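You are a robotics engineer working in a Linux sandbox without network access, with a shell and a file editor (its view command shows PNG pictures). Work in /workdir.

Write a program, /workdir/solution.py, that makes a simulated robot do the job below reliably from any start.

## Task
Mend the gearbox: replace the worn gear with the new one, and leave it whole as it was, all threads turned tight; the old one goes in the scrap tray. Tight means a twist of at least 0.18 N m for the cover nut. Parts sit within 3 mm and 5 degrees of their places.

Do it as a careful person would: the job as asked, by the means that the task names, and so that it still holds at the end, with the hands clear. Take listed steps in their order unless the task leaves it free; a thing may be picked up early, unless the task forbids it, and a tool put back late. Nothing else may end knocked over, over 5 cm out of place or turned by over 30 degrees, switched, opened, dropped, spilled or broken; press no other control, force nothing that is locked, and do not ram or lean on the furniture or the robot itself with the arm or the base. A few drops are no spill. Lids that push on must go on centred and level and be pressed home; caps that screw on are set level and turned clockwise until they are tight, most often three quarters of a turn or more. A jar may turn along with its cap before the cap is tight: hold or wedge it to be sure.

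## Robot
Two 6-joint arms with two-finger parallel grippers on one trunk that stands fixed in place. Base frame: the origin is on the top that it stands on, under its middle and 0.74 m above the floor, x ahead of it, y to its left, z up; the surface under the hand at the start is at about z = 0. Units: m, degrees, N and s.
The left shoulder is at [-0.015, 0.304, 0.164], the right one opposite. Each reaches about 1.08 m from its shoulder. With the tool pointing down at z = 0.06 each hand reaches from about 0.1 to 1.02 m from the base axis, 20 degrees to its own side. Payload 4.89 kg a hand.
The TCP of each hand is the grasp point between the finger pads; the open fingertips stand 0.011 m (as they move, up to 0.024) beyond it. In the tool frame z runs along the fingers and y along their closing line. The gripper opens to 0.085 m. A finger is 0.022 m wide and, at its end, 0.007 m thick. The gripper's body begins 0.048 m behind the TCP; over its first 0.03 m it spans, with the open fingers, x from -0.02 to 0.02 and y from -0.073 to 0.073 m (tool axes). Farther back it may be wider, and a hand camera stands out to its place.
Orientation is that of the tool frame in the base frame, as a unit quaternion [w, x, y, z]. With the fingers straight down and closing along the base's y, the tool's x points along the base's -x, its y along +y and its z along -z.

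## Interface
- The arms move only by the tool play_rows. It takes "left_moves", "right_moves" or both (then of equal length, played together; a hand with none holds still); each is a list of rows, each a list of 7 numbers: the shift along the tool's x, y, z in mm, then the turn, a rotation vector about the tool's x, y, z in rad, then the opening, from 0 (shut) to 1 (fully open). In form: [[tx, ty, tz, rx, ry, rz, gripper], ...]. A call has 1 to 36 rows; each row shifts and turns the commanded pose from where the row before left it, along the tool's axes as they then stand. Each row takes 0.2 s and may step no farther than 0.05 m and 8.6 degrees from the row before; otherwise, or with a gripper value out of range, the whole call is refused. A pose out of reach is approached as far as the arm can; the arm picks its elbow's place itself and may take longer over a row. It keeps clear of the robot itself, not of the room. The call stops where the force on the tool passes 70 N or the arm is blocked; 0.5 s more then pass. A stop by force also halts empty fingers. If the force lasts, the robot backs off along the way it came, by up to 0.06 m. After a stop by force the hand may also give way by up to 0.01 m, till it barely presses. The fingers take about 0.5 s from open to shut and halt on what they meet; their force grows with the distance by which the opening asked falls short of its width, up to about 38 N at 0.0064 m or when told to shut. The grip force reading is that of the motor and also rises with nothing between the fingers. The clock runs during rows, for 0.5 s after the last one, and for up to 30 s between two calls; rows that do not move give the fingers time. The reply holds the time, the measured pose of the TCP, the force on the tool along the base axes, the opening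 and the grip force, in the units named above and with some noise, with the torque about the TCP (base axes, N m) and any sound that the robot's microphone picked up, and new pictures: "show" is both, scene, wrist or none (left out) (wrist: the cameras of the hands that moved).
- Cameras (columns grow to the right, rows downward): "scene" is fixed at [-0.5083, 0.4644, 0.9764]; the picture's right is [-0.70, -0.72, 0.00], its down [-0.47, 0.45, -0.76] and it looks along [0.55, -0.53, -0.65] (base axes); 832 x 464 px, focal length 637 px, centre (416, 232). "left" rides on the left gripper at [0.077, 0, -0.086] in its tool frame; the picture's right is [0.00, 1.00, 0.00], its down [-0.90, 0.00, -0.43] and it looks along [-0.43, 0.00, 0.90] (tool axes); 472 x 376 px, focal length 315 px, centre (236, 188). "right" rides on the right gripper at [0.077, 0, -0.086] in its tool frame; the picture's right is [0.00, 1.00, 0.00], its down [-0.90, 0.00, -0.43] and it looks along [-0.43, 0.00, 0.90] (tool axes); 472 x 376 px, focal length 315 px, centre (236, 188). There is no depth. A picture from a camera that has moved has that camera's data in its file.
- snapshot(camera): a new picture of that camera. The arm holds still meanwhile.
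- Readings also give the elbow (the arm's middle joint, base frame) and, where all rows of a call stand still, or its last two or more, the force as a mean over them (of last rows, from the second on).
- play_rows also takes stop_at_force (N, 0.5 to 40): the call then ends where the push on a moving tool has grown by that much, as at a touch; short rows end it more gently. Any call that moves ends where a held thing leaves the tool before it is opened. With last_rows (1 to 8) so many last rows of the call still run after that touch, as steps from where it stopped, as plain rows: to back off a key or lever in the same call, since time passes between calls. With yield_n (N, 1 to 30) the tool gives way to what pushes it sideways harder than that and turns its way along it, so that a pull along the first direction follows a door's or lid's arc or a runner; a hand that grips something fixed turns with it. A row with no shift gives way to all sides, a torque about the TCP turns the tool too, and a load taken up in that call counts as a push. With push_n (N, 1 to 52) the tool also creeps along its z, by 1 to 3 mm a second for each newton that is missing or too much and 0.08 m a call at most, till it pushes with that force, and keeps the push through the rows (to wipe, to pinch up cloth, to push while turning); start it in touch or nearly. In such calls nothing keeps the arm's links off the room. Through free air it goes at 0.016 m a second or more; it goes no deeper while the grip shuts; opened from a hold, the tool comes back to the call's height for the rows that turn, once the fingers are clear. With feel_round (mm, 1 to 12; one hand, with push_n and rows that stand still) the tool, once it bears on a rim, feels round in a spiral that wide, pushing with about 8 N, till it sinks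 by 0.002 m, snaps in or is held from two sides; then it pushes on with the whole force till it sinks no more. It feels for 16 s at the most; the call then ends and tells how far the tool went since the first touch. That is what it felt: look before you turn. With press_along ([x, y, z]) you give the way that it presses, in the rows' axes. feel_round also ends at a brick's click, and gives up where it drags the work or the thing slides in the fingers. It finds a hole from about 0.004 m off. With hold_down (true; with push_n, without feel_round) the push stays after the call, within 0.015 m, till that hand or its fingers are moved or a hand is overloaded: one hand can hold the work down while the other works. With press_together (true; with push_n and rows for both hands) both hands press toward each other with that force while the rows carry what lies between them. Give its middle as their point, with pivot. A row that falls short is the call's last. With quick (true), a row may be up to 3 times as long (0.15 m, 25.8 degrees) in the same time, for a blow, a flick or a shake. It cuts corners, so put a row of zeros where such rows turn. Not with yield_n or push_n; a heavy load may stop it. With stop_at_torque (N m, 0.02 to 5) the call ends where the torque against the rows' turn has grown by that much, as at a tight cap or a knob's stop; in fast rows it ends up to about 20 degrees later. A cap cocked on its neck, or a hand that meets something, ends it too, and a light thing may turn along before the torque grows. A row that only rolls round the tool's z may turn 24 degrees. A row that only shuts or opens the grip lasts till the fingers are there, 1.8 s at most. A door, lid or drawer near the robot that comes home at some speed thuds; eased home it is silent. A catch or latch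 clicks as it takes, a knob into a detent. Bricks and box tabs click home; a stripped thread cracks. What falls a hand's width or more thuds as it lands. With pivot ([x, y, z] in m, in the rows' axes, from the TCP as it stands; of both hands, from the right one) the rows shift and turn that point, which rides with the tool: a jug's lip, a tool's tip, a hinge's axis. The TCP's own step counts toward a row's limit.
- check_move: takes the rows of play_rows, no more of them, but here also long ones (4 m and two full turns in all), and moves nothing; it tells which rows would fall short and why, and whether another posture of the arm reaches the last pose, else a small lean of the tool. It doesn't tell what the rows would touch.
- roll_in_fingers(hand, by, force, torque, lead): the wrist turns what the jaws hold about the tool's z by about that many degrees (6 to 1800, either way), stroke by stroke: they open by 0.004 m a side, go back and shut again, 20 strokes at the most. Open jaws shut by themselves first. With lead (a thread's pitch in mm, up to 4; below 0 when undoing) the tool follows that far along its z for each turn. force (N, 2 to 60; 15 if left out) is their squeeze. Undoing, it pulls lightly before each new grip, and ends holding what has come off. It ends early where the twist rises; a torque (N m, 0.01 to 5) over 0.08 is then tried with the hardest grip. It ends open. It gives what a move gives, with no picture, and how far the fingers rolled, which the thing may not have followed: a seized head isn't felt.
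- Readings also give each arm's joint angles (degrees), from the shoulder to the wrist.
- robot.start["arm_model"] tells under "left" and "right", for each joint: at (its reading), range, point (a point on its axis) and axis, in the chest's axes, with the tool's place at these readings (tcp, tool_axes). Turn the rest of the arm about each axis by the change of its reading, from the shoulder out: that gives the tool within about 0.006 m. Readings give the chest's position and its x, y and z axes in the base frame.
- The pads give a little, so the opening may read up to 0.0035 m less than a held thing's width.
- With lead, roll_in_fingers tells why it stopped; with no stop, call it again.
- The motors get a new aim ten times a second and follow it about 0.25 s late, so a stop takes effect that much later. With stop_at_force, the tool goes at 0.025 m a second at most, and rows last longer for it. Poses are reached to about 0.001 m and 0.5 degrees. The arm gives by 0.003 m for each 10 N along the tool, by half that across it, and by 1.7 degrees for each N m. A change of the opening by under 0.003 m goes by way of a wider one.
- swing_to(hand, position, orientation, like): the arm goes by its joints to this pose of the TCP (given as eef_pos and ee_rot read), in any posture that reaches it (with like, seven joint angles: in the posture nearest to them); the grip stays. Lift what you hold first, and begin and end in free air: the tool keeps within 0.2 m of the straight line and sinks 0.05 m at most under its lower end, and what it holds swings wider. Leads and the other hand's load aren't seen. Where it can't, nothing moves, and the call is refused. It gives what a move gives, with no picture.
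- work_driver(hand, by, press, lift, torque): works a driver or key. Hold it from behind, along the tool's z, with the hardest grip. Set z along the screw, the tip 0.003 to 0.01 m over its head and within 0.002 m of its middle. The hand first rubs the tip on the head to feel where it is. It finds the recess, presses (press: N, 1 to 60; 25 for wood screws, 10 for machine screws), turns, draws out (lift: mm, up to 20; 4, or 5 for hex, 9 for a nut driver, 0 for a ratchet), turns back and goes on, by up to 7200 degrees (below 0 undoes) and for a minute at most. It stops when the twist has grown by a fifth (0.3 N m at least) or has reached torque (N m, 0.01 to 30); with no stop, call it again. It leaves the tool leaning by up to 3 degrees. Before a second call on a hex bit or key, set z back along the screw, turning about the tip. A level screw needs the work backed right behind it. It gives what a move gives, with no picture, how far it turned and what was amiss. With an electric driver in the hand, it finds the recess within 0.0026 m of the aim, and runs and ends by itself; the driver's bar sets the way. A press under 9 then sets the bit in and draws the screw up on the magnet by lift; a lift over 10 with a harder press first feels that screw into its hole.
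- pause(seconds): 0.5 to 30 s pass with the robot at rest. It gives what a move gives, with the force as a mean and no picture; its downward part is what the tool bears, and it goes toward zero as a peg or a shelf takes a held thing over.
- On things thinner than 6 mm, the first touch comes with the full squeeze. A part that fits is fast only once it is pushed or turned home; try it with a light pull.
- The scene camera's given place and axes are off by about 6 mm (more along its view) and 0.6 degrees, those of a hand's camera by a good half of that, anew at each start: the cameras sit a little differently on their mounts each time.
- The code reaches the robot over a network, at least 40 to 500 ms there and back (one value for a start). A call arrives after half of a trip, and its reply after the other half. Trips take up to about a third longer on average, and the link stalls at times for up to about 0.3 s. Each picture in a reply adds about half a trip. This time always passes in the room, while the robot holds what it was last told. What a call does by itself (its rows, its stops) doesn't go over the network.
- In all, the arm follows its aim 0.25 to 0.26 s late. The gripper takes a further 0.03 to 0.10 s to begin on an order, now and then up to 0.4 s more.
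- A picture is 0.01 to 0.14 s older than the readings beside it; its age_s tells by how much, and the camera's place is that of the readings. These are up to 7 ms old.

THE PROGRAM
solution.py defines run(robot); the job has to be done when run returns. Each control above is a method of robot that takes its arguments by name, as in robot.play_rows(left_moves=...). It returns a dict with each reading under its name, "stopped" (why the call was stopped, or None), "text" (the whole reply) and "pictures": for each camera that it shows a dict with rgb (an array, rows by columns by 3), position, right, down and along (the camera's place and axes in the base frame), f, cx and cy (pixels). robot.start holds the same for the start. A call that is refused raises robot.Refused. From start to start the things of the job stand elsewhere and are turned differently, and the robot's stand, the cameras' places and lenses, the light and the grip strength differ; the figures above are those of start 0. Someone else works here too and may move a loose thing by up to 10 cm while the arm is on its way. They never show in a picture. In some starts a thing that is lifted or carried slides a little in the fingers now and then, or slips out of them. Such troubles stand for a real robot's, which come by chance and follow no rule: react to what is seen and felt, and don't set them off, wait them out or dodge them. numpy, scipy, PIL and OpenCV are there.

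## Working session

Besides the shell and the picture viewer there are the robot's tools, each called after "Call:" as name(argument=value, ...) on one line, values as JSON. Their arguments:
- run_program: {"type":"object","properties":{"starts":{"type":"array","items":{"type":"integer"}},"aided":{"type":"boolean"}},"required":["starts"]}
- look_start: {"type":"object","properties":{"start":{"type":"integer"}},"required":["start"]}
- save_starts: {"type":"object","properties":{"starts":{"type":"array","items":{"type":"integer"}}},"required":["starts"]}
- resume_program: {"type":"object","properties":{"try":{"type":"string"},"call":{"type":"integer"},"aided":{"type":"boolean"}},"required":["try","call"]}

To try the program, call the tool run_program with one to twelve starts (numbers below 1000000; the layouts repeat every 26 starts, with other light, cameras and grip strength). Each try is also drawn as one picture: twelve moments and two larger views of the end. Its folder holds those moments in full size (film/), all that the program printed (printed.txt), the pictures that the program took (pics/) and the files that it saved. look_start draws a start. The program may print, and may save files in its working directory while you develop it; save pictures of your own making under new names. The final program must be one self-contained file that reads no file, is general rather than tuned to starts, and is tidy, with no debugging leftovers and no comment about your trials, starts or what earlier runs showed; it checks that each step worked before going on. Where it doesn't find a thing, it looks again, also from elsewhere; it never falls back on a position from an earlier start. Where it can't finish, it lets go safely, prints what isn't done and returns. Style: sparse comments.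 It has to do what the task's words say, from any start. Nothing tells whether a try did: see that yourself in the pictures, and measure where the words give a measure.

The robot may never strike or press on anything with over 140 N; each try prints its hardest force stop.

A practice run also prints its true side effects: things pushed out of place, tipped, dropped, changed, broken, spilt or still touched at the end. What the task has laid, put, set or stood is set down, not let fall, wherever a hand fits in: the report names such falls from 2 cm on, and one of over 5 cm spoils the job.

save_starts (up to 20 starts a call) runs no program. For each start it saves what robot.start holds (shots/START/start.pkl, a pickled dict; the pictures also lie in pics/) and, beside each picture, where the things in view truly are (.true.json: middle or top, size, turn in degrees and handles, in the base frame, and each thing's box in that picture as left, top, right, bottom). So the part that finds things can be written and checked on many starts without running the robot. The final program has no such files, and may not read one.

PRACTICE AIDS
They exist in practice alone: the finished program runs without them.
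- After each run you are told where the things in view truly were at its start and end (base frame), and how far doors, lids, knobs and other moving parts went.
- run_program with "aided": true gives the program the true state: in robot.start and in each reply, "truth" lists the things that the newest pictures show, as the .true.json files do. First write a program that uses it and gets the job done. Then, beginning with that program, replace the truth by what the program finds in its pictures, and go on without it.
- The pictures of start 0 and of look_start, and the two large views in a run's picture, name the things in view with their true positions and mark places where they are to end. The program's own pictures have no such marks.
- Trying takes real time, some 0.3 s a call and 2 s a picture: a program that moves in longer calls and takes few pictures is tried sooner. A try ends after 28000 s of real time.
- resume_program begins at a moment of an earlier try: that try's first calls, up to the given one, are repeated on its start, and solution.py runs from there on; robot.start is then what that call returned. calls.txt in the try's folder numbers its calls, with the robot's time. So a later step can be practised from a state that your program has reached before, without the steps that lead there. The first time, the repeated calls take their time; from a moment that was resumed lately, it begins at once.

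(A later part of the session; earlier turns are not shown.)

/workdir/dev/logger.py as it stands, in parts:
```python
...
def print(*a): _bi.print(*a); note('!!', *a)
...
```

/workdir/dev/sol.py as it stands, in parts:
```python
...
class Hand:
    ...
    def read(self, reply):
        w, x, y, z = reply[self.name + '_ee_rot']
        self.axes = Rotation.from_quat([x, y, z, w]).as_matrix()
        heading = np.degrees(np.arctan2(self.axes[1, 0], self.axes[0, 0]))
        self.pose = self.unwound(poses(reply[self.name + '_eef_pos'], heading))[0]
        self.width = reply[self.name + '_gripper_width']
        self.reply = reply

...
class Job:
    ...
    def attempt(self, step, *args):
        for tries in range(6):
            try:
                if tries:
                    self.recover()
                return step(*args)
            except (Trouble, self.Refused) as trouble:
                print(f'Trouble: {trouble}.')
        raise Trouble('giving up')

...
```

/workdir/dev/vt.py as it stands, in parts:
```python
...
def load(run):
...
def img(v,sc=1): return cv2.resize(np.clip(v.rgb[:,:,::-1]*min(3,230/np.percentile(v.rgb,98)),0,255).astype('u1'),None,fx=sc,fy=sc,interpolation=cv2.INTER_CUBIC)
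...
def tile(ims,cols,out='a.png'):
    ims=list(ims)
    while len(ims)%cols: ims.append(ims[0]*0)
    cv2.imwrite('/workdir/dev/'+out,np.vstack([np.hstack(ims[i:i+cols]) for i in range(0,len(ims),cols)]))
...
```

```bash
cd /workdir && for f in $(grep -l 'held thing left' runs/*/trace.txt); do echo "=== $f"; grep -B5 'held thing left' $f | cut -c1-170; grep -A40 'held thing left' $f | grep -m2 'measure' | cut -c1-120; done; ls -d runs/01[2-9]* runs/02* | wc -l
```

```text
=== runs/016_start46/trace.txt
   #220 370s r r2  [57.9 54.9 32.2] az59.7 t0.0 F [-0.49, -1.03, 5.32] T 0.02 w15.5 
lift idler
   #221 371s r r1 stop_at=9 [57.7 53.8 40.5] az59.7 t0.0 F [0.5, 0.8, -0.1] T -0.03 w15.5 
insert idler
locate gearbox
   #223 375s r r33 show=wrist [154.2  11.1 117.5] az-46.2 t0.2 F [0.3, -0.6, -0.1] T 0.02 w0.0 stopped in row 17 (right hand): the held thing left the tool; the commanded
--
   #263 432s r r2  [309.6 161.3  23.2] az90.6 t0.2 F [-0.08, 0.06, 0.32] T 0.02 w56.1 
lift cover
   #264 434s r r1 stop_at=9 [309.6 160.3  32.6] az90.6 t0.2 F [-0.5, -0.7, -1.2] T -0.02 w56.1 
insert cover
locate gearbox
   #266 436s r r16 show=wrist [300.8 112.  110.4] az111.6 t0.4 F [-0.3, 0.5, 0.6] T 0.02 w0.0 stopped in row 8 (right hand): the held thing left the tool; the commanded p
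   #223 375s r r33 show=wrist [154.2  11.1 117.5] az-46.2 t0.2 F [0.3, -0.6, -0.1] T 0.02 w0.0 stopped in row 17 (right 
  > measure gearbox True [224.  -36.4   0.  270.7] err [-0.3 -1.4] -0.3
=== runs/021_start80/trace.txt
   #272 484s l r1  [  41.8 -170.3   23.1] az-119.3 t0.1 F [-0.7, -0.9, 0.4] T 0.04 w70.8 
   #273 486s l r2  [  41.8 -170.3   23.2] az-119.3 t0.0 F [-0.01, 0.28, 0.15] T 0.05 w56.1 
lift cover
   #274 487s l r1 stop_at=9 [  42.  -170.5   33.7] az-119.3 t0.0 F [0.4, 0.5, -0.5] T -0.01 w56.1 
insert cover
   #276 489s l r14  [  43.  -170.4  100.3] az-102.1 t0.3 F [0.3, 0.9, -0.4] T 0.01 w0.0 stopped in row 7 (left hand): the held thing left the tool; the commanded pose is 
   #276 489s l r14  [  43.  -170.4  100.3] az-102.1 t0.3 F [0.3, 0.9, -0.4] T 0.01 w0.0 stopped in row 7 (left hand): th
  > measure cover True [  47.4 -172.7    0.   234. ] err [-0.6  0.3] 0.0
=== runs/021_start93/trace.txt
lift cover
   #114 248s r r1 stop_at=9 [108.8  20.   74.1] az-88.3 t0.2 F [1.3, -0.6, 0.4] T -0.02 w56.1 
park cover
set_down cover 
   #116 253s r r10  [261.1 -77.9 100.4] az-89.8 t0.1 F [-0.1, -0.9, 0.1] T 0.03 w56.1 
   #117 257s r r4 stop_at=6 [259.  -80.9  39.9] az-89.8 t0.0 F [-0.2, 0.1, 0.3] T -0.02 w0.0 stopped in row 4 (right hand): the held thing left the tool; the commanded po
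   #117 257s r r4 stop_at=6 [259.  -80.9  39.9] az-89.8 t0.0 F [-0.2, 0.1, 0.3] T -0.02 w0.0 stopped in row 4 (right han
  > measure cover True [262.4 -83.2   0.  260.9] err [-0.6 -0.2] 0.9
=== runs/022_start101/trace.txt
   #188 330s r r1  [183.7 170.9  35.8] az-179.9 t0.1 F [0.3, 0.3, -0.5] T 0.02 w25.8 
   #189 331s r r2  [183.8 170.8  36.2] az-179.9 t0.5 F [0.16, 0.39, 1.56] T 0.03 w10.3 
lift new gear
   #190 332s r r1 stop_at=9 [182.8 170.   46.7] az-179.9 t0.1 F [0.1, 1.4, 0.0] T 0.01 w10.3 
insert new gear
   #192 337s r r19  [234.5 -10.3  98.2] az-115.7 t0.5 F [-0.4, 0.2, -0.9] T -0.02 w0.0 stopped in row 19 (right hand): the held thing left the tool; the commanded pose is
   #192 337s r r19  [234.5 -10.3  98.2] az-115.7 t0.5 F [-0.4, 0.2, -0.9] T -0.02 w0.0 stopped in row 19 (right hand): t
  > measure gearbox True [221.4 -34.8   0.  244.7] err [-0.  -0.5] -0.3
=== runs/022_start82/trace.txt
lift cover
   #119 238s l r1 stop_at=9 [211.  -38.1  74.2] az111.8 t0.1 F [-1.1, -0.6, -1.1] T -0.02 w56.0 
park cover
set_down cover 
   #121 243s l r12  [ 301.7 -215.5   99.6] az90.2 t0.0 F [0.3, -0.7, -1.0] T 0.02 w56.0 
   #122 246s l r4 stop_at=6 [ 299.9 -213.9   56. ] az90.2 t0.0 F [-0.5, -0.3, 0.0] T -0.01 w0.0 stopped in row 4 (left hand): the held thing left the tool; the commanded 
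   #122 246s l r4 stop_at=6 [ 299.9 -213.9   56. ] az90.2 t0.0 F [-0.5, -0.3, 0.0] T -0.01 w0.0 stopped in row 4 (left h
  > measure cover True [ 282.3 -214.6    0.   284.3] err [0.3 0.4] -0.7
57
```

```bash
cd /workdir && grep -A45 'held thing left' runs/022_start101/trace.txt | cut -c1-170; for f in runs/01[4-9]*/printed.txt runs/02[12]*/printed.txt; do echo "$(dirname $f | cut -d/ -f2): $(grep Trouble $f | sed 's/Trouble: //' | cut -c1-50 | uniq | tr '\n' '|' | cut -c1-200)"; done
```

```text
   #192 337s r r19  [234.5 -10.3  98.2] az-115.7 t0.5 F [-0.4, 0.2, -0.9] T -0.02 w0.0 stopped in row 19 (right hand): the held thing left the tool; the commanded pose is
!! Trouble: the new gear slipped out of the fingers.
recover
   #193 338s r r2  [234.5 -10.3  98.2] az-115.7 t0.5 F [-0.13, 0.15, 0.13] T -0.01 w25.7 
   #195 342s r r14 show=wrist [262.  -65.9 139.8] az154.3 t0.4 F [0.5, -0.3, 1.1] T 0.02 w85.1 
    outline 0.93
  > measure gearbox True [221.4 -34.8   0.  244.7] err [-0.  -0.5] -0.3
    teeth 0.30 [229.  -14.6  27. ]
  > in_seat new gear False
locate new gear
   #197 343s r r3 show=wrist [283.2 -39.9  99.3] az150.1 t0.3 F [1.4, 0.1, 0.2] T -0.02 w85.1 
    teeth 0.34 [220.3  -2.3  10. ]
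    teeth 0.45 [203.  -23.4  10. ]
  > measure new gear False [234.4 -10.5   0.   64.3] err [ 27.4 -63.5] -15.7
   #199 351s r r21 show=wrist [206.2  40.8 100.9] az-60.3 t0.2 F [0.1, 0.6, -0.3] T 0.02 w85.1 
    teeth 0.37 [244.    3.4  10. ]
    teeth 0.50 [209.8  53.5  10. ]
  > measure new gear False [234.4 -10.5   0.   64.3] err [ 27.4 -63.5] -15.7
    match 0.43
  > spot new gear False [234.4 -10.5   0.   64.3] err [ 27.4 -63.5] -15.7
survey 
   #201 357s r r9 show=wrist [159.6  59.6 379.8] az0.2 t0.4 F [0.9, -1.2, 0.1] T 0.04 w0.0 
   #203 361s r r13 show=wrist [160.4  59.5 379.9] az-90.2 t0.5 F [-0.1, 0.1, 0.1] T 0.0 w0.0 
   #205 364s r r13 show=wrist [160.5  59.7 379.9] az-179.8 t0.3 F [0.5, -0.4, 0.1] T 0.02 w0.0 
   #207 367s r r13 show=wrist [160.4  59.6 379.5] az89.6 t0.3 F [-0.2, 0.7, 1.2] T 0.0 w0.0 
    match 0.96
  > spot leaflet True [156. -30.   0.   0.] err [ 4.5 -6.2] 1.0
    match 0.93
  > spot new gear True [210.  52.   0.   0.] err [ 3. -1.] -80.0
   #209 374s r r8 show=wrist [210.7  -6.  101.3] az90.2 t0.2 F [-0.2, -0.3, -0.1] T -0.02 w85.2 
    teeth 0.62 [208.8  53.1  10. ]
  > measure new gear True [208.8  53.1   0.    0. ] err [1.8 0.1] -80.0
locate gearbox
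   #211 376s r r10 show=wrist [261.6 -62.6 140.1] az154.6 t0.0 F [0.1, 0.1, -0.4] T -0.01 w85.2 
    outline 0.92
  > measure gearbox True [221.5 -34.6   0.  244.6] err [ 0.1 -0.3] -0.4
approach new gear gearbox
   #213 379s r r10 show=wrist [157.8  60.4 379. ] az-179.8 t0.2 F [0.5, -0.4, 0.9] T 0.0 w0.0 
    match 0.97
  > spot leaflet True [160. -30.   0.   0.] err [ 8.5 -6.2] 1.0
locate new gear
   #215 383s r r8 show=wrist [266.5  53.2  98.4] az-179.8 t0.2 F [-0.1, 0.3, 0.3] T -0.03 w85.5 
    teeth 0.75 [208.2  53.1  10. ]
  > measure new gear True [208.2  53.1   0.    0. ] err [1.2 0.1] -80.0
locate new gear
   #217 385s r r3 show=wrist [265.2  52.6  99.9] az179.7 t0.2 F [-0.4, 0.2, 0.5] T 0.03 w85.5 
014_start28: 
014_start32: 
014_start33: 
014_start35: 
014_start36: 
014_start42: 
014_start45: 
014_start47: 
015_start33: the gearbox is not to be found.|
015_start46: the right hand has no free way.|
016_start27: the thread of the cover nut did not take.|the left hand did not get there (stopped in row 7 |the left hand did not get there (stopped in row 4 |the left hand did not get there (None).|the left hand di
016_start33: the right camera could not be checked.|
016_start46: the fingers missed the idler.|the idler slipped out of the fingers.|the idler is not in its seat.|the cover slipped out of the fingers.|the cover is out of reach.|
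017_start27: 
017_start33: 
017_start46: the fingers missed the cover.|
017_start54: something is in the way of the right hand.|
018_start54: the fingers missed the idler.|
018_start58: the right camera could not be checked.|the table cannot be surveyed.|
018_start62: 
018_start67: 
019_start31: 
019_start58: the left hand has no free way.|the fingers missed the idler.|the idler is out of reach.|
019_start59: 
019_start65: 
019_start71: the cover does not go on.|
019_start74: 
019_start77: 
021_start58: the fingers missed the idler.|
021_start78: 
021_start80: the fingers missed the idler.|the cover slipped out of the fingers.|
021_start82: the fingers missed the cover.|the cover is out of reach.|
021_start93: the cover slipped out of the fingers.|
021_start94: the fingers missed the cover.|
022_start100: 
022_start101: the new gear slipped out of the fingers.|
022_start82: the cover slipped out of the fingers.|
022_start95: 
022_start96: 
022_start97: 
022_start98: 
022_start99: something is in the way of the left hand.|
```

```bash
cd /workdir && sed -n '/#217 385s/,/== STEP put_on idler/p' runs/022_start101/trace.txt | cut -c1-150; cat > dev/t32.py <<'E'
exec(open('/workdir/dev/vt.py').read())
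d,V=load('022_start101')
vs=[v for v in V if 195<=v.n<=217]
for v in vs:
    T=[t for t in v.e['truth'] or [] if t['name']=='new gear']
    print(v.n,T and (T[0]['centre'],T[0]['tilt']))
tile([img(v) for v in vs if v.n in (195,197,199,209,215,217)],3)
E
python3 dev/t32.py
```

```text
   #217 385s r r3 show=wrist [265.2  52.6  99.9] az179.7 t0.2 F [-0.4, 0.2, 0.5] T 0.03 w85.5 
    teeth 0.79 [208.4  53.   10. ]
  > measure new gear True [208.4  53.    0.    0. ] err [ 1.4 -0. ] -80.0
rescue new gear
use right
   #219 387s r r6  [203.3  55.2 101.5] az150.1 t0.4 F [-0.4, 1.2, -0.4] T 0.03 w62.2 
   #220 391s r r5 stop_at=4 [204.6  53.7  19.4] az150.1 t0.4 F [-0.6, -0.5, 0.4] T 0.0 w62.2 
   #221 391s r r1  [204.2  53.8  25.1] az150.1 t0.3 F [-0.7, -0.3, -0.5] T -0.04 w62.2 
   #222 393s r r2  [204.1  53.8  25.1] az150.1 t0.3 F [0.02, -0.03, 0.0] T -0.01 w39.1 
   #223 396s r r4 stop_at=9 [205.7  54.5  98.5] az150.1 t0.4 F [0.5, -0.7, -0.9] T 0.0 w39.1 
park new gear
set_down new gear 
   #225 400s r r7  [128.4 -29.1 100.9] az150.1 t0.3 F [0.1, 0.4, -0.3] T 0.02 w39.1 
   #226 403s r r3 stop_at=6 [129.4 -31.3  44.1] az149.6 t0.3 F [-0.4, 0.0, 0.2] T -0.02 w39.1 
   #227 406s r r14 push_n=4.0 [129.6 -31.   25.7] az149.6 t0.3 F [-0.02, 0.21, -0.09] T 0.0 w39.1 
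   #228 408s r r5 push_n=4.0 [129.7 -30.9  24.5] az149.6 t0.2 F [-0.34, -0.65, 2.94] T 0.03 w39.1 
   #229 409s r r1  [129.7 -30.9  24.6] az149.6 t0.3 F [1.1, 0.3, 0.6] T -0.02 w39.1 
   #230 410s r r2  [129.7 -30.9  24.6] az149.6 t0.3 F [0.03, -0.07, 0.1] T 0.0 w49.8 
locate new gear
   #232 412s r r5 show=wrist [190.9 -46.9  99.3] az165.3 t0.3 F [0.3, 0.3, 0.0] T -0.01 w85.2 
    teeth 0.97 [131.5 -30.7  10. ]
  > measure new gear True [131.5 -30.7   0.    0. ] err [-0.5  0.3] -81.0
   #234 413s r r3 show=wrist [186.1 -45.9 100.3] az164.7 t0.3 F [-0.2, 0.4, -0.1] T 0.02 w85.2 
    teeth 0.97 [131.6 -30.7  10. ]
  > measure new gear True [131.6 -30.7   0.    0. ] err [-0.4  0.3] -81.0
   #236 415s r r3  [131.6 -31.6  99.5] az165.1 t0.6 F [0.3, -0.4, 0.8] T 0.02 w26.4 
grasp new gear
   #237 418s r r3 stop_at=6 [130.9 -30.4  41.3] az165.2 t0.3 F [-0.8, -0.6, -0.3] T -0.01 w26.4 
   #238 418s r r1  [130.6 -30.3  40.2] az165.1 t0.3 F [0.2, 0.1, 0.0] T -0.01 w26.4 
   #239 419s r r1  [131.8 -30.9  39.1] az165.1 t0.3 F [-0.9, 0.7, -0.6] T 0.01 w26.4 
   #240 421s r r7 push_n=3 [131.5 -30.8  33. ] az165.1 t0.3 F [0.12, 0.22, 0.02] T 0.0 w26.4 
   #241 422s r r3 push_n=3 [131.7 -30.8  31.9] az165.1 t0.2 F [-0.25, -0.23, 1.54] T 0.03 w26.4 
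   #242 423s r r3 push_n=3 [131.7 -30.8  31.9] az165.1 t0.2 F [-0.37, -0.34, 2.8] T -0.02 w26.4 
   #243 424s r r1  [131.7 -30.8  32. ] az165.1 t0.3 F [-0.1, 0.0, 0.9] T -0.01 w26.4 
   #244 425s r r2  [131.6 -30.6  32.4] az165.1 t0.3 F [0.12, 0.28, 2.46] T 0.03 w11.2 
lift new gear
   #245 426s r r1 stop_at=9 [131.  -30.7  42.5] az165.1 t0.5 F [-0.4, -0.1, -0.9] T 0.02 w11.2 
insert new gear
   #247 430s r r17  [235.7 -11.3  97.7] az-115.4 t0.1 F [-0.1, 0.3, -0.5] T 0.0 w11.2 
   #248 432s r r1 stop_at=6 [232.5 -10.7  80.8] az-115.5 t0.2 F [-0.8, -0.3, 0.5] T -0.02 w11.2 
   #249 435s r r14 push_n=4.0,yield_n=1 [232.2 -11.2  62.8] az-115.5 t0.1 F [0.55, -0.12, 0.06] T 0.01 w11.2 
   #250 438s r r14 push_n=4.0,yield_n=1 [232.2 -11.   51.6] az-115.5 t0.1 F [0.06, -0.16, 1.93] T 0.0 w11.2 
   #251 440s r r6 push_n=4.0,yield_n=1 [232.3 -11.   51.6] az-115.5 t0.2 F [-0.8, -0.49, 3.87] T 0.02 w11.2 
   #252 441s r r1  [232.5 -11.5  51.6] az-115.5 t0.1 F [0.6, 1.5, 0.3] T 0.03 w11.2 
   #253 442s r r2  [232.4 -11.6  52. ] az-115.5 t0.1 F [0.32, 0.09, -0.18] T -0.03 w26.1 
locate gearbox
   #255 446s r r15 show=wrist [260.3 -64.2 140. ] az154.8 t0.3 F [1.2, 0.0, -0.6] T 0.0 w85.3 
    outline 1.00
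  > measure gearbox True [221.4 -34.6   0.  244.6] err [-0.  -0.2] -0.4
    teeth 0.94 [232.4 -11.1  27. ]
  > in_seat new gear True
== STEP put_on idler after call 255 clock 445.9
195 ([0.207, 0.053, 0.016], 24)
197 ([0.207, 0.053, 0.016], 24)
199 ([0.207, 0.053, 0.016], 24)
201 ([0.207, 0.053, 0.016], 24)
203 ([0.207, 0.053, 0.016], 24)
205 ([0.207, 0.053, 0.016], 24)
207 ([0.207, 0.053, 0.016], 24)
209 ([0.207, 0.053, 0.016], 24)
211 ([0.207, 0.053, 0.016], 24)
213 ([0.207, 0.053, 0.016], 24)
215 ([0.207, 0.053, 0.016], 24)
217 ([0.207, 0.053, 0.016], 24)
```

View /workdir/dev/a.png

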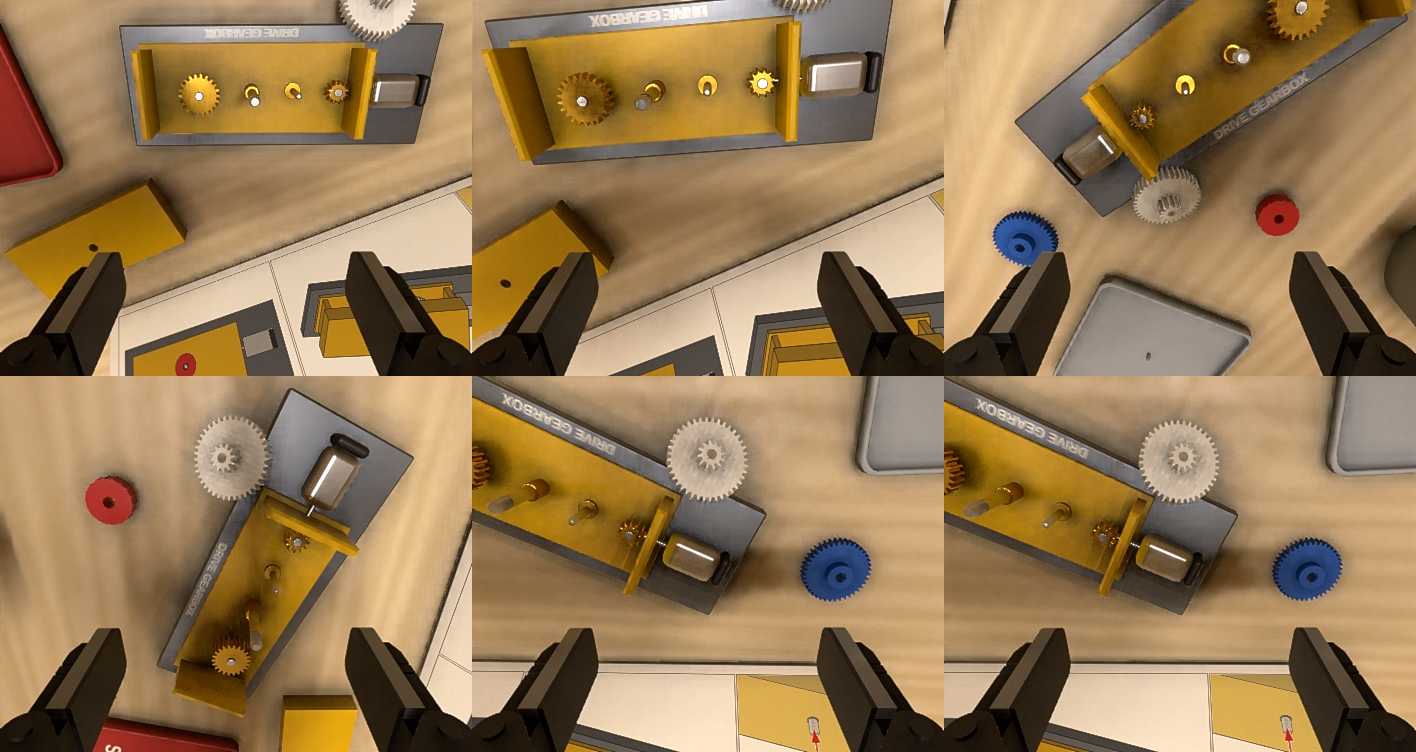

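Call:
run_program(starts=[102,103,104,105,106,107,108,109,110,111,112,117], aided=true)

```text
start 102: the program ran to its end; ended at 673 s after 387 calls; force stops 0; side effects: none; picture: runs/023_start102/film.png
truly, at the start (base frame, m): gearbox housing middle [0.183, 0.049, 0.029], turned -82.0 degrees; new gear middle [0.182, 0.26, 0.013], turned -7.0 degrees; gearbox cover middle [0.185, 0.031, 0.04], turned -82.0 degrees; cover nut middle [0.185, 0.031, 0.054], turned -82.0 degrees; scrap tray top [0.138, -0.149, 0.004], turned -95.0 degrees; white jack plug middle [0.538, 0.461, 0.006], turned -90.0 degrees; gearbox leaflet middle [0.421, 0.017, 0.133], turned -73.0 degrees; yellow jack plug middle [0.538, 0.491, 0.006], turned -90.0 degrees; blue jack plug middle [0.538, 0.521, 0.006], turned -90.0 degrees; white patch lead middle [0.385, 0.46, 0.003]; yellow patch lead middle [0.385, 0.49, 0.003]; blue patch lead middle [0.385, 0.52, 0.003]; white jack plug middle [0.232, 0.461, 0.006], turned -90.0 degrees; yellow jack plug middle [0.232, 0.491, 0.006], turned -90.0 degrees
truly, at the end (base frame, m): gearbox housing middle [0.182, 0.046, 0.029], turned -82.0 degrees; new gear middle [0.181, 0.054, 0.028], turned -89.0 degrees; idler gear middle [0.184, 0.028, 0.035], turned 25.0 degrees; gearbox cover middle [0.185, 0.028, 0.039], turned -82.0 degrees; cover nut middle [0.185, 0.028, 0.054], turned 75.0 degrees; worn gear middle [0.14, -0.149, 0.013], turned -89.0 degrees; scrap tray top [0.138, -0.149, 0.004], turned -95.0 degrees; gearbox leaflet middle [0.421, 0.017, 0.133], turned -73.0 degrees; scrap tray middle [0.138, -0.149, 0.006], turned -95.0 degrees; spares tray middle [0.149, 0.24, 0.006], turned -91.0 degrees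; red jack plug middle [0.232, -0.381, 0.006], turned -90.0 degrees
Trouble: the fingers missed the cover nut.
The cover nut is tight at 0.35 N m.
The gearbox is mended.
clock 672.4 calls 387 cpu 37

start 103: the program ran to its end; ended at 633 s after 353 calls; force stops 0; side effects: none; picture: runs/023_start103/film.png
truly, at the start (base frame, m): gearbox housing middle [0.171, -0.006, 0.029], turned -115.0 degrees; new gear middle [0.294, 0.113, 0.009], turned -8.0 degrees; gearbox cover middle [0.164, -0.023, 0.04], turned -115.0 degrees; cover nut middle [0.164, -0.023, 0.054], turned -115.0 degrees; scrap tray top [0.195, -0.226, 0.004], turned -84.0 degrees; gearbox leaflet middle [0.466, -0.002, 0.133], turned -79.0 degrees; white jack plug middle [0.538, 0.411, 0.006], turned -90.0 degrees; red jack plug middle [0.538, -0.431, 0.006], turned -90.0 degrees; yellow jack plug middle [0.538, 0.441, 0.006], turned -90.0 degrees; green jack plug middle [0.538, -0.459, 0.006], turned -90.0 degrees; white patch lead middle [0.385, 0.41, 0.003]; blue jack plug middle [0.538, 0.471, 0.006], turned -90.0 degrees; red patch lead middle [0.385, -0.43, 0.003]; yellow patch lead middle [0.385, 0.44, 0.003]; green patch lead middle [0.385, -0.46, 0.003]; blue patch lead middle [0.385, 0.47, 0.003]
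truly, at the end (base frame, m): gearbox housing middle [0.168, -0.004, 0.029], turned -116.0 degrees; gearbox cover middle [0.16, -0.02, 0.039], turned -116.0 degrees; cover nut middle [0.16, -0.02, 0.054], turned -70.0 degrees; worn gear middle [0.193, -0.228, 0.013], turned -124.0 degrees; scrap tray top [0.195, -0.226, 0.004], turned -84.0 degrees; scrap tray middle [0.195, -0.226, 0.006], turned -84.0 degrees; gearbox leaflet middle [0.466, -0.002, 0.133], turned -79.0 degrees; spares tray middle [0.145, 0.195, 0.006], turned -96.0 degrees; red jack plug middle [0.232, -0.431, 0.006], turned -90.0 degrees; green jack plug middle [0.232, -0.459, 0.006], turned -90.0 degrees; red patch lead middle [0.385, -0.43, 0.003]
Trouble: the cover slipped out of the fingers.
The cover nut is tight at 0.41 N m.
The gearbox is mended.
clock 633.2 calls 353 cpu 39

start 104: the program ran to its end; ended at 575 s after 361 calls; force stops 0; side effects: none; picture: runs/023_start104/film.png
truly, at the start (base frame, m): gearbox housing middle [0.138, -0.063, 0.029], turned -81.0 degrees; new gear middle [0.164, 0.144, 0.013], turned -39.0 degrees; gearbox cover middle [0.141, -0.081, 0.04], turned -81.0 degrees; cover nut middle [0.141, -0.081, 0.054], turned -81.0 degrees; gearbox leaflet middle [0.454, -0.09, 0.133], turned -83.0 degrees; green jack plug middle [0.538, -0.509, 0.006], turned -90.0 degrees; red jack plug middle [0.538, -0.481, 0.006], turned -90.0 degrees; green patch lead middle [0.385, -0.51, 0.003]; red patch lead middle [0.385, -0.48, 0.003]
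truly, at the end (base frame, m): gearbox housing middle [0.138, -0.064, 0.029], turned -81.0 degrees; idler gear middle [0.141, -0.082, 0.035], turned -9.0 degrees; gearbox cover middle [0.141, -0.082, 0.039], turned -82.0 degrees; cover nut middle [0.14, -0.082, 0.054], turned 100.0 degrees; worn gear middle [0.137, -0.264, 0.013], turned -74.0 degrees; scrap tray middle [0.136, -0.265, 0.006], turned -85.0 degrees; spares tray middle [0.185, 0.171, 0.006], turned -91.0 degrees; gearbox leaflet middle [0.454, -0.09, 0.133], turned -83.0 degrees
The cover nut is tight at 0.30 N m.
The gearbox is mended.
clock 574.8 calls 361 cpu 25

start 105: the program ran to its end; ended at 596 s after 357 calls; force stops 0; side effects: none; picture: runs/023_start105/film.png
truly, at the start (base frame, m): gearbox housing middle [0.137, 0.1, 0.029], turned -95.0 degrees; new gear middle [0.235, 0.166, 0.009], turned 54.0 degrees; gearbox cover middle [0.136, 0.082, 0.04], turned -95.0 degrees; cover nut middle [0.136, 0.082, 0.054], turned -95.0 degrees; scrap tray top [0.14, -0.117, 0.004], turned -101.0 degrees; gearbox leaflet middle [0.412, 0.065, 0.133], turned -101.0 degrees; blue jack plug middle [0.538, 0.571, 0.006], turned -90.0 degrees; yellow jack plug middle [0.538, 0.541, 0.006], turned -90.0 degrees; white jack plug middle [0.538, 0.511, 0.006], turned -90.0 degrees; blue patch lead middle [0.385, 0.57, 0.003]; yellow patch lead middle [0.385, 0.54, 0.003]; white patch lead middle [0.385, 0.51, 0.003]
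truly, at the end (base frame, m): gearbox housing middle [0.134, 0.099, 0.029], turned -96.0 degrees; new gear middle [0.135, 0.107, 0.028], turned -27.0 degrees; idler gear middle [0.132, 0.081, 0.035], turned -141.0 degrees; gearbox cover middle [0.132, 0.081, 0.039], turned -96.0 degrees; cover nut middle [0.133, 0.081, 0.054], turned 110.0 degrees; worn gear middle [0.141, -0.114, 0.013], turned -90.0 degrees; scrap tray top [0.14, -0.118, 0.004], turned -101.0 degrees; scrap tray middle [0.14, -0.118, 0.006], turned -101.0 degrees; spares tray middle [0.189, 0.318, 0.006], turned -84.0 degrees; gearbox leaflet middle [0.412, 0.065, 0.133], turned -101.0 degrees
The cover nut is tight at 0.36 N m.
The gearbox is mended.
clock 596.3 calls 357 cpu 35

start 106: the program ran to its end; ended at 671 s after 394 calls; force stops 0; side effects: none; picture: runs/023_start106/film.png
truly, at the start (base frame, m): gearbox housing middle [0.174, -0.006, 0.029], turned -99.0 degrees; new gear middle [0.057, 0.234, 0.009], turned 166.0 degrees; gearbox cover middle [0.171, -0.024, 0.04], turned -99.0 degrees; cover nut middle [0.171, -0.024, 0.054], turned -99.0 degrees; scrap tray top [0.163, -0.227, 0.004], turned -119.0 degrees; gearbox leaflet middle [0.421, -0.035, 0.133], turned -78.0 degrees; red jack plug middle [0.538, -0.431, 0.006], turned -90.0 degrees; white jack plug middle [0.538, 0.411, 0.006], turned -90.0 degrees; green jack plug middle [0.538, -0.459, 0.006], turned -90.0 degrees; yellow jack plug middle [0.538, 0.441, 0.006], turned -90.0 degrees; white patch lead middle [0.385, 0.41, 0.003]; blue jack plug middle [0.538, 0.471, 0.006], turned -90.0 degrees; yellow patch lead middle [0.385, 0.44, 0.003]; blue patch lead middle [0.385, 0.47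, 0.003]; red patch lead middle [0.385, -0.43, 0.003]; green patch lead middle [0.385, -0.46, 0.003]
truly, at the end (base frame, m): gearbox housing middle [0.174, -0.004, 0.029], turned -100.0 degrees; gearbox cover middle [0.171, -0.022, 0.039], turned -100.0 degrees; cover nut middle [0.171, -0.022, 0.054], turned -65.0 degrees; worn gear middle [0.163, -0.231, 0.013], turned -104.0 degrees; scrap tray top [0.163, -0.227, 0.004], turned -119.0 degrees; gearbox leaflet middle [0.421, -0.035, 0.133], turned -78.0 degrees; scrap tray middle [0.163, -0.227, 0.006], turned -119.0 degrees; spares tray middle [0.142, 0.191, 0.006], turned -90.0 degrees; red jack plug middle [0.232, -0.431, 0.006], turned -90.0 degrees; green jack plug middle [0.232, -0.459, 0.006], turned -90.0 degrees; red patch lead middle [0.385, -0.43, 0.003]
Trouble: the idler slipped out of the fingers.
Trouble: the cover does not go on.
The cover nut is tight at 0.29 N m.
The gearbox is mended.
clock 670.7 calls 394 cpu 42

start 107: the program ran to its end; ended at 644 s after 341 calls; force stops 0; side effects: none; picture: runs/023_start107/film.png
truly, at the start (base frame, m): gearbox housing middle [0.217, -0.031, 0.029], turned -54.0 degrees; new gear middle [0.182, 0.151, 0.013], turned 158.0 degrees; gearbox cover middle [0.228, -0.046, 0.04], turned -54.0 degrees; cover nut middle [0.228, -0.046, 0.054], turned -54.0 degrees; scrap tray top [0.183, -0.23, 0.004], turned -80.0 degrees; gearbox leaflet middle [0.466, -0.014, 0.133], turned -98.0 degrees; red jack plug middle [0.538, -0.431, 0.006], turned -90.0 degrees; green jack plug middle [0.538, -0.459, 0.006], turned -90.0 degrees; red patch lead middle [0.385, -0.43, 0.003]; green patch lead middle [0.385, -0.46, 0.003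]; white jack plug middle [0.538, 0.411, 0.006], turned -90.0 degrees
truly, at the end (base frame, m): gearbox housing middle [0.217, -0.029, 0.029], turned -54.0 degrees; gearbox cover middle [0.228, -0.043, 0.039], turned -54.0 degrees; cover nut middle [0.227, -0.043, 0.054], turned 10.0 degrees; worn gear middle [0.185, -0.228, 0.013], turned -60.0 degrees; scrap tray top [0.183, -0.23, 0.004], turned -80.0 degrees; gearbox leaflet middle [0.466, -0.014, 0.133], turned -98.0 degrees; spares tray middle [0.173, 0.178, 0.006], turned -123.0 degrees; scrap tray middle [0.183, -0.23, 0.006], turned -80.0 degrees; red jack plug middle [0.232, -0.431, 0.006], turned -90.0 degrees; red patch lead middle [0.385, -0.43, 0.003]
The cover nut is tight at 0.28 N m.
The gearbox is mended.
clock 643.4 calls 341 cpu 34

start 108: the program ran to its end; ended at 688 s after 351 calls; force stops 0; side effects: none; picture: runs/023_start108/film.png
truly, at the start (base frame, m): gearbox housing middle [0.206, -0.021, 0.029], turned -68.0 degrees; new gear middle [0.237, 0.181, 0.009], turned 115.0 degrees; gearbox cover middle [0.212, -0.038, 0.04], turned -68.0 degrees; cover nut middle [0.212, -0.038, 0.054], turned -68.0 degrees; scrap tray top [0.165, -0.217, 0.004], turned -95.0 degrees; gearbox leaflet middle [0.462, -0.003, 0.133], turned -85.0 degrees; red jack plug middle [0.538, -0.431, 0.006], turned -90.0 degrees; green jack plug middle [0.538, -0.459, 0.006], turned -90.0 degrees; red patch lead middle [0.385, -0.43, 0.003]; green patch lead middle [0.385, -0.46, 0.003]; white jack plug middle [0.538, 0.411, 0.006], turned -90.0 degrees; yellow jack plug middle [0.538, 0.441, 0.006], turned -90.0 degrees; white patch lead middle [0.385, 0.41, 0.003]
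truly, at the end (base frame, m): gearbox housing middle [0.205, -0.021, 0.029], turned -68.0 degrees; new gear middle [0.202, -0.014, 0.028], turned 44.0 degrees; idler gear middle [0.211, -0.038, 0.035], turned -128.0 degrees; gearbox cover middle [0.212, -0.038, 0.039], turned -68.0 degrees; cover nut middle [0.212, -0.038, 0.054], turned 65.0 degrees; worn gear middle [0.162, -0.215, 0.013], turned -74.0 degrees; scrap tray top [0.165, -0.217, 0.004], turned -95.0 degrees; gearbox leaflet middle [0.462, -0.003, 0.133], turned -85.0 degrees; scrap tray middle [0.165, -0.217, 0.006], turned -95.0 degrees; spares tray middle [0.15, 0.17, 0.006], turned -95.0 degrees; red jack plug middle [0.232, -0.431, 0.006], turned -90.0 degrees; red patch lead middle [0.385, -0.43, 0.003]
The cover nut is tight at 0.34 N m.
The gearbox is mended.
clock 687.4 calls 351 cpu 36

start 109: the program ran to its end; ended at 551 s after 321 calls; force stops 0; side effects: none; picture: runs/023_start109/film.png
truly, at the start (base frame, m): gearbox housing middle [0.138, -0.013, 0.029], turned -118.0 degrees; new gear middle [0.283, 0.097, 0.009], turned 2.0 degrees; gearbox cover middle [0.13, -0.029, 0.04], turned -118.0 degrees; cover nut middle [0.13, -0.029, 0.054], turned -118.0 degrees; scrap tray top [0.157, -0.218, 0.004], turned -94.0 degrees; gearbox leaflet middle [0.449, -0.014, 0.133], turned -87.0 degrees; red jack plug middle [0.538, -0.431, 0.006], turned -90.0 degrees; green jack plug middle [0.538, -0.459, 0.006], turned -90.0 degrees; red patch lead middle [0.385, -0.43, 0.003]; green patch lead middle [0.385, -0.46, 0.003]; white jack plug middle [0.538, 0.411, 0.006], turned -90.0 degrees
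truly, at the end (base frame, m): gearbox housing middle [0.137, -0.012, 0.029], turned -119.0 degrees; gearbox cover middle [0.129, -0.027, 0.039], turned -119.0 degrees; cover nut middle [0.129, -0.027, 0.054], turned -42.0 degrees; worn gear middle [0.158, -0.219, 0.013], turned -120.0 degrees; scrap tray top [0.157, -0.218, 0.004], turned -94.0 degrees; scrap tray middle [0.157, -0.218, 0.006], turned -94.0 degrees; gearbox leaflet middle [0.449, -0.014, 0.133], turned -87.0 degrees; spares tray middle [0.131, 0.196, 0.006], turned -106.0 degrees; red jack plug middle [0.232, -0.431, 0.006], turned -90.0 degrees; green jack plug middle [0.232, -0.459, 0.006], turned -90.0 degrees; red patch lead middle [0.385, -0.43, 0.003]
The cover nut is tight at 0.38 N m.
The gearbox is mended.
clock 551.2 calls 321 cpu 26

start 110: the program ran to its end; ended at 588 s after 351 calls; force stops 0; side effects: none; picture: runs/023_start110/film.png
truly, at the start (base frame, m): gearbox housing middle [0.166, -0.003, 0.029], turned 98.0 degrees; new gear middle [0.029, -0.159, 0.013], turned 124.0 degrees; gearbox cover middle [0.164, 0.015, 0.04], turned 98.0 degrees; cover nut middle [0.164, 0.015, 0.054], turned 98.0 degrees; scrap tray top [0.036, 0.221, 0.004], turned 102.0 degrees
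truly, at the end (base frame, m): gearbox housing middle [0.166, -0.003, 0.029], turned 98.0 degrees; new gear middle [0.167, -0.011, 0.028], turned 177.0 degrees; idler gear middle [0.163, 0.015, 0.035], turned 76.0 degrees; gearbox cover middle [0.164, 0.015, 0.039], turned 98.0 degrees; cover nut middle [0.164, 0.015, 0.054], turned -118.0 degrees; worn gear middle [0.04, 0.221, 0.013], turned 104.0 degrees; scrap tray top [0.036, 0.221, 0.004], turned 102.0 degrees; scrap tray middle [0.036, 0.221, 0.006], turned 102.0 degrees; spares tray middle [0.054, -0.198, 0.006], turned 88.0 degrees; gearbox leaflet middle [-0.204, 0.006, 0.133], turned 76.0 degrees
The cover nut is tight at 0.37 N m.
The gearbox is mended.
clock 588.1 calls 351 cpu 25

start 111: the program ran to its end; ended at 576 s after 354 calls; force stops 0; side effects: none; picture: runs/023_start111/film.png
truly, at the start (base frame, m): gearbox housing middle [0.129, 0.007, 0.029], turned 107.0 degrees; new gear middle [0.016, -0.241, 0.013], turned 102.0 degrees; gearbox cover middle [0.124, 0.024, 0.04], turned 107.0 degrees; cover nut middle [0.124, 0.024, 0.054], turned 107.0 degrees; scrap tray top [0.023, 0.227, 0.004], turned 114.0 degrees
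truly, at the end (base frame, m): gearbox housing middle [0.128, 0.006, 0.029], turned 108.0 degrees; new gear middle [0.13, -0.002, 0.028], turned 31.0 degrees; idler gear middle [0.122, 0.022, 0.035], turned 107.0 degrees; gearbox cover middle [0.122, 0.022, 0.039], turned 108.0 degrees; cover nut middle [0.122, 0.023, 0.054], turned -98.0 degrees; worn gear middle [0.022, 0.229, 0.013], turned 150.0 degrees; scrap tray top [0.023, 0.228, 0.004], turned 114.0 degrees; scrap tray middle [0.023, 0.228, 0.006], turned 114.0 degrees; spares tray middle [0.038, -0.199, 0.006], turned 92.0 degrees; gearbox leaflet middle [-0.231, -0.011, 0.133], turned 91.0 degrees
Trouble: something is in the way of the right hand.
The cover nut is tight at 0.33 N m.
The gearbox is mended.
clock 576.5 calls 354 cpu 27

start 112: the program ran to its end; ended at 640 s after 374 calls; force stops 0; side effects: none; picture: runs/023_start112/film.png
truly, at the start (base frame, m): gearbox housing middle [0.179, -0.006, 0.029], turned -103.0 degrees; new gear middle [0.189, 0.222, 0.013], turned -22.0 degrees; gearbox cover middle [0.175, -0.024, 0.04], turned -103.0 degrees; cover nut middle [0.175, -0.024, 0.054], turned -103.0 degrees; scrap tray top [0.156, -0.203, 0.004], turned -100.0 degrees; gearbox leaflet middle [0.454, -0.037, 0.133], turned -78.0 degrees; white jack plug middle [0.538, 0.411, 0.006], turned -90.0 degrees; yellow jack plug middle [0.538, 0.441, 0.006], turned -90.0 degrees; white patch lead middle [0.385, 0.41, 0.003]; red jack plug middle [0.538, -0.431, 0.006], turned -90.0 degrees; blue jack plug middle [0.538, 0.471, 0.006], turned -90.0 degrees; yellow patch lead middle [0.385, 0.44, 0.003]; green jack plug middle [0.538, -0.459, 0.006], turned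 -90.0 degrees; red patch lead middle [0.385, -0.43, 0.003]; blue patch lead middle [0.385, 0.47, 0.003]; green patch lead middle [0.385, -0.46, 0.003]
truly, at the end (base frame, m): gearbox housing middle [0.178, -0.007, 0.029], turned -103.0 degrees; new gear middle [0.18, 0.001, 0.028], turned 54.0 degrees; idler gear middle [0.174, -0.024, 0.035], turned -120.0 degrees; gearbox cover middle [0.174, -0.024, 0.039], turned -103.0 degrees; cover nut middle [0.174, -0.025, 0.054], turned 36.0 degrees; worn gear middle [0.158, -0.204, 0.013], turned -105.0 degrees; scrap tray top [0.156, -0.203, 0.004], turned -100.0 degrees; scrap tray middle [0.156, -0.203, 0.006], turned -100.0 degrees; gearbox leaflet middle [0.454, -0.037, 0.133], turned -78.0 degrees; spares tray middle [0.155, 0.187, 0.006], turned -84.0 degrees; red jack plug middle [0.232, -0.431, 0.006], turned -90.0 degrees; green jack plug middle [0.232, -0.459, 0.006], turned -90.0 degrees; red patch lead middle [0.385, -0.43, 0.003]
Trouble: the fingers missed the idler.
The cover nut is tight at 0.34 N m.
The gearbox is mended.
clock 639.6 calls 374 cpu 42

start 117: the program ran to its end; ended at 599 s after 313 calls; force stops 0; side effects: none; picture: runs/023_start117/film.png
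truly, at the start (base frame, m): gearbox housing middle [0.133, 0.006, 0.029], turned 94.0 degrees; new gear middle [0.082, -0.273, 0.009], turned -129.0 degrees; gearbox cover middle [0.132, 0.024, 0.04], turned 94.0 degrees; cover nut middle [0.132, 0.024, 0.054], turned 94.0 degrees; scrap tray top [0.074, 0.216, 0.004], turned 75.0 degrees
truly, at the end (base frame, m): gearbox housing middle [0.132, 0.004, 0.029], turned 95.0 degrees; new gear middle [0.133, -0.004, 0.028], turned -154.0 degrees; idler gear middle [0.131, 0.022, 0.035], turned 112.0 degrees; gearbox cover middle [0.131, 0.022, 0.039], turned 95.0 degrees; cover nut middle [0.131, 0.022, 0.054], turned -82.0 degrees; worn gear middle [0.068, 0.219, 0.013], turned 88.0 degrees; scrap tray top [0.074, 0.216, 0.004], turned 75.0 degrees; scrap tray middle [0.074, 0.216, 0.006], turned 75.0 degrees; spares tray middle [0.057, -0.185, 0.006], turned 88.0 degrees; gearbox leaflet middle [-0.217, -0.001, 0.133], turned 79.0 degrees
The cover nut is tight at 0.28 N m.
The gearbox is mended.
clock 598.8 calls 313 cpu 25
```

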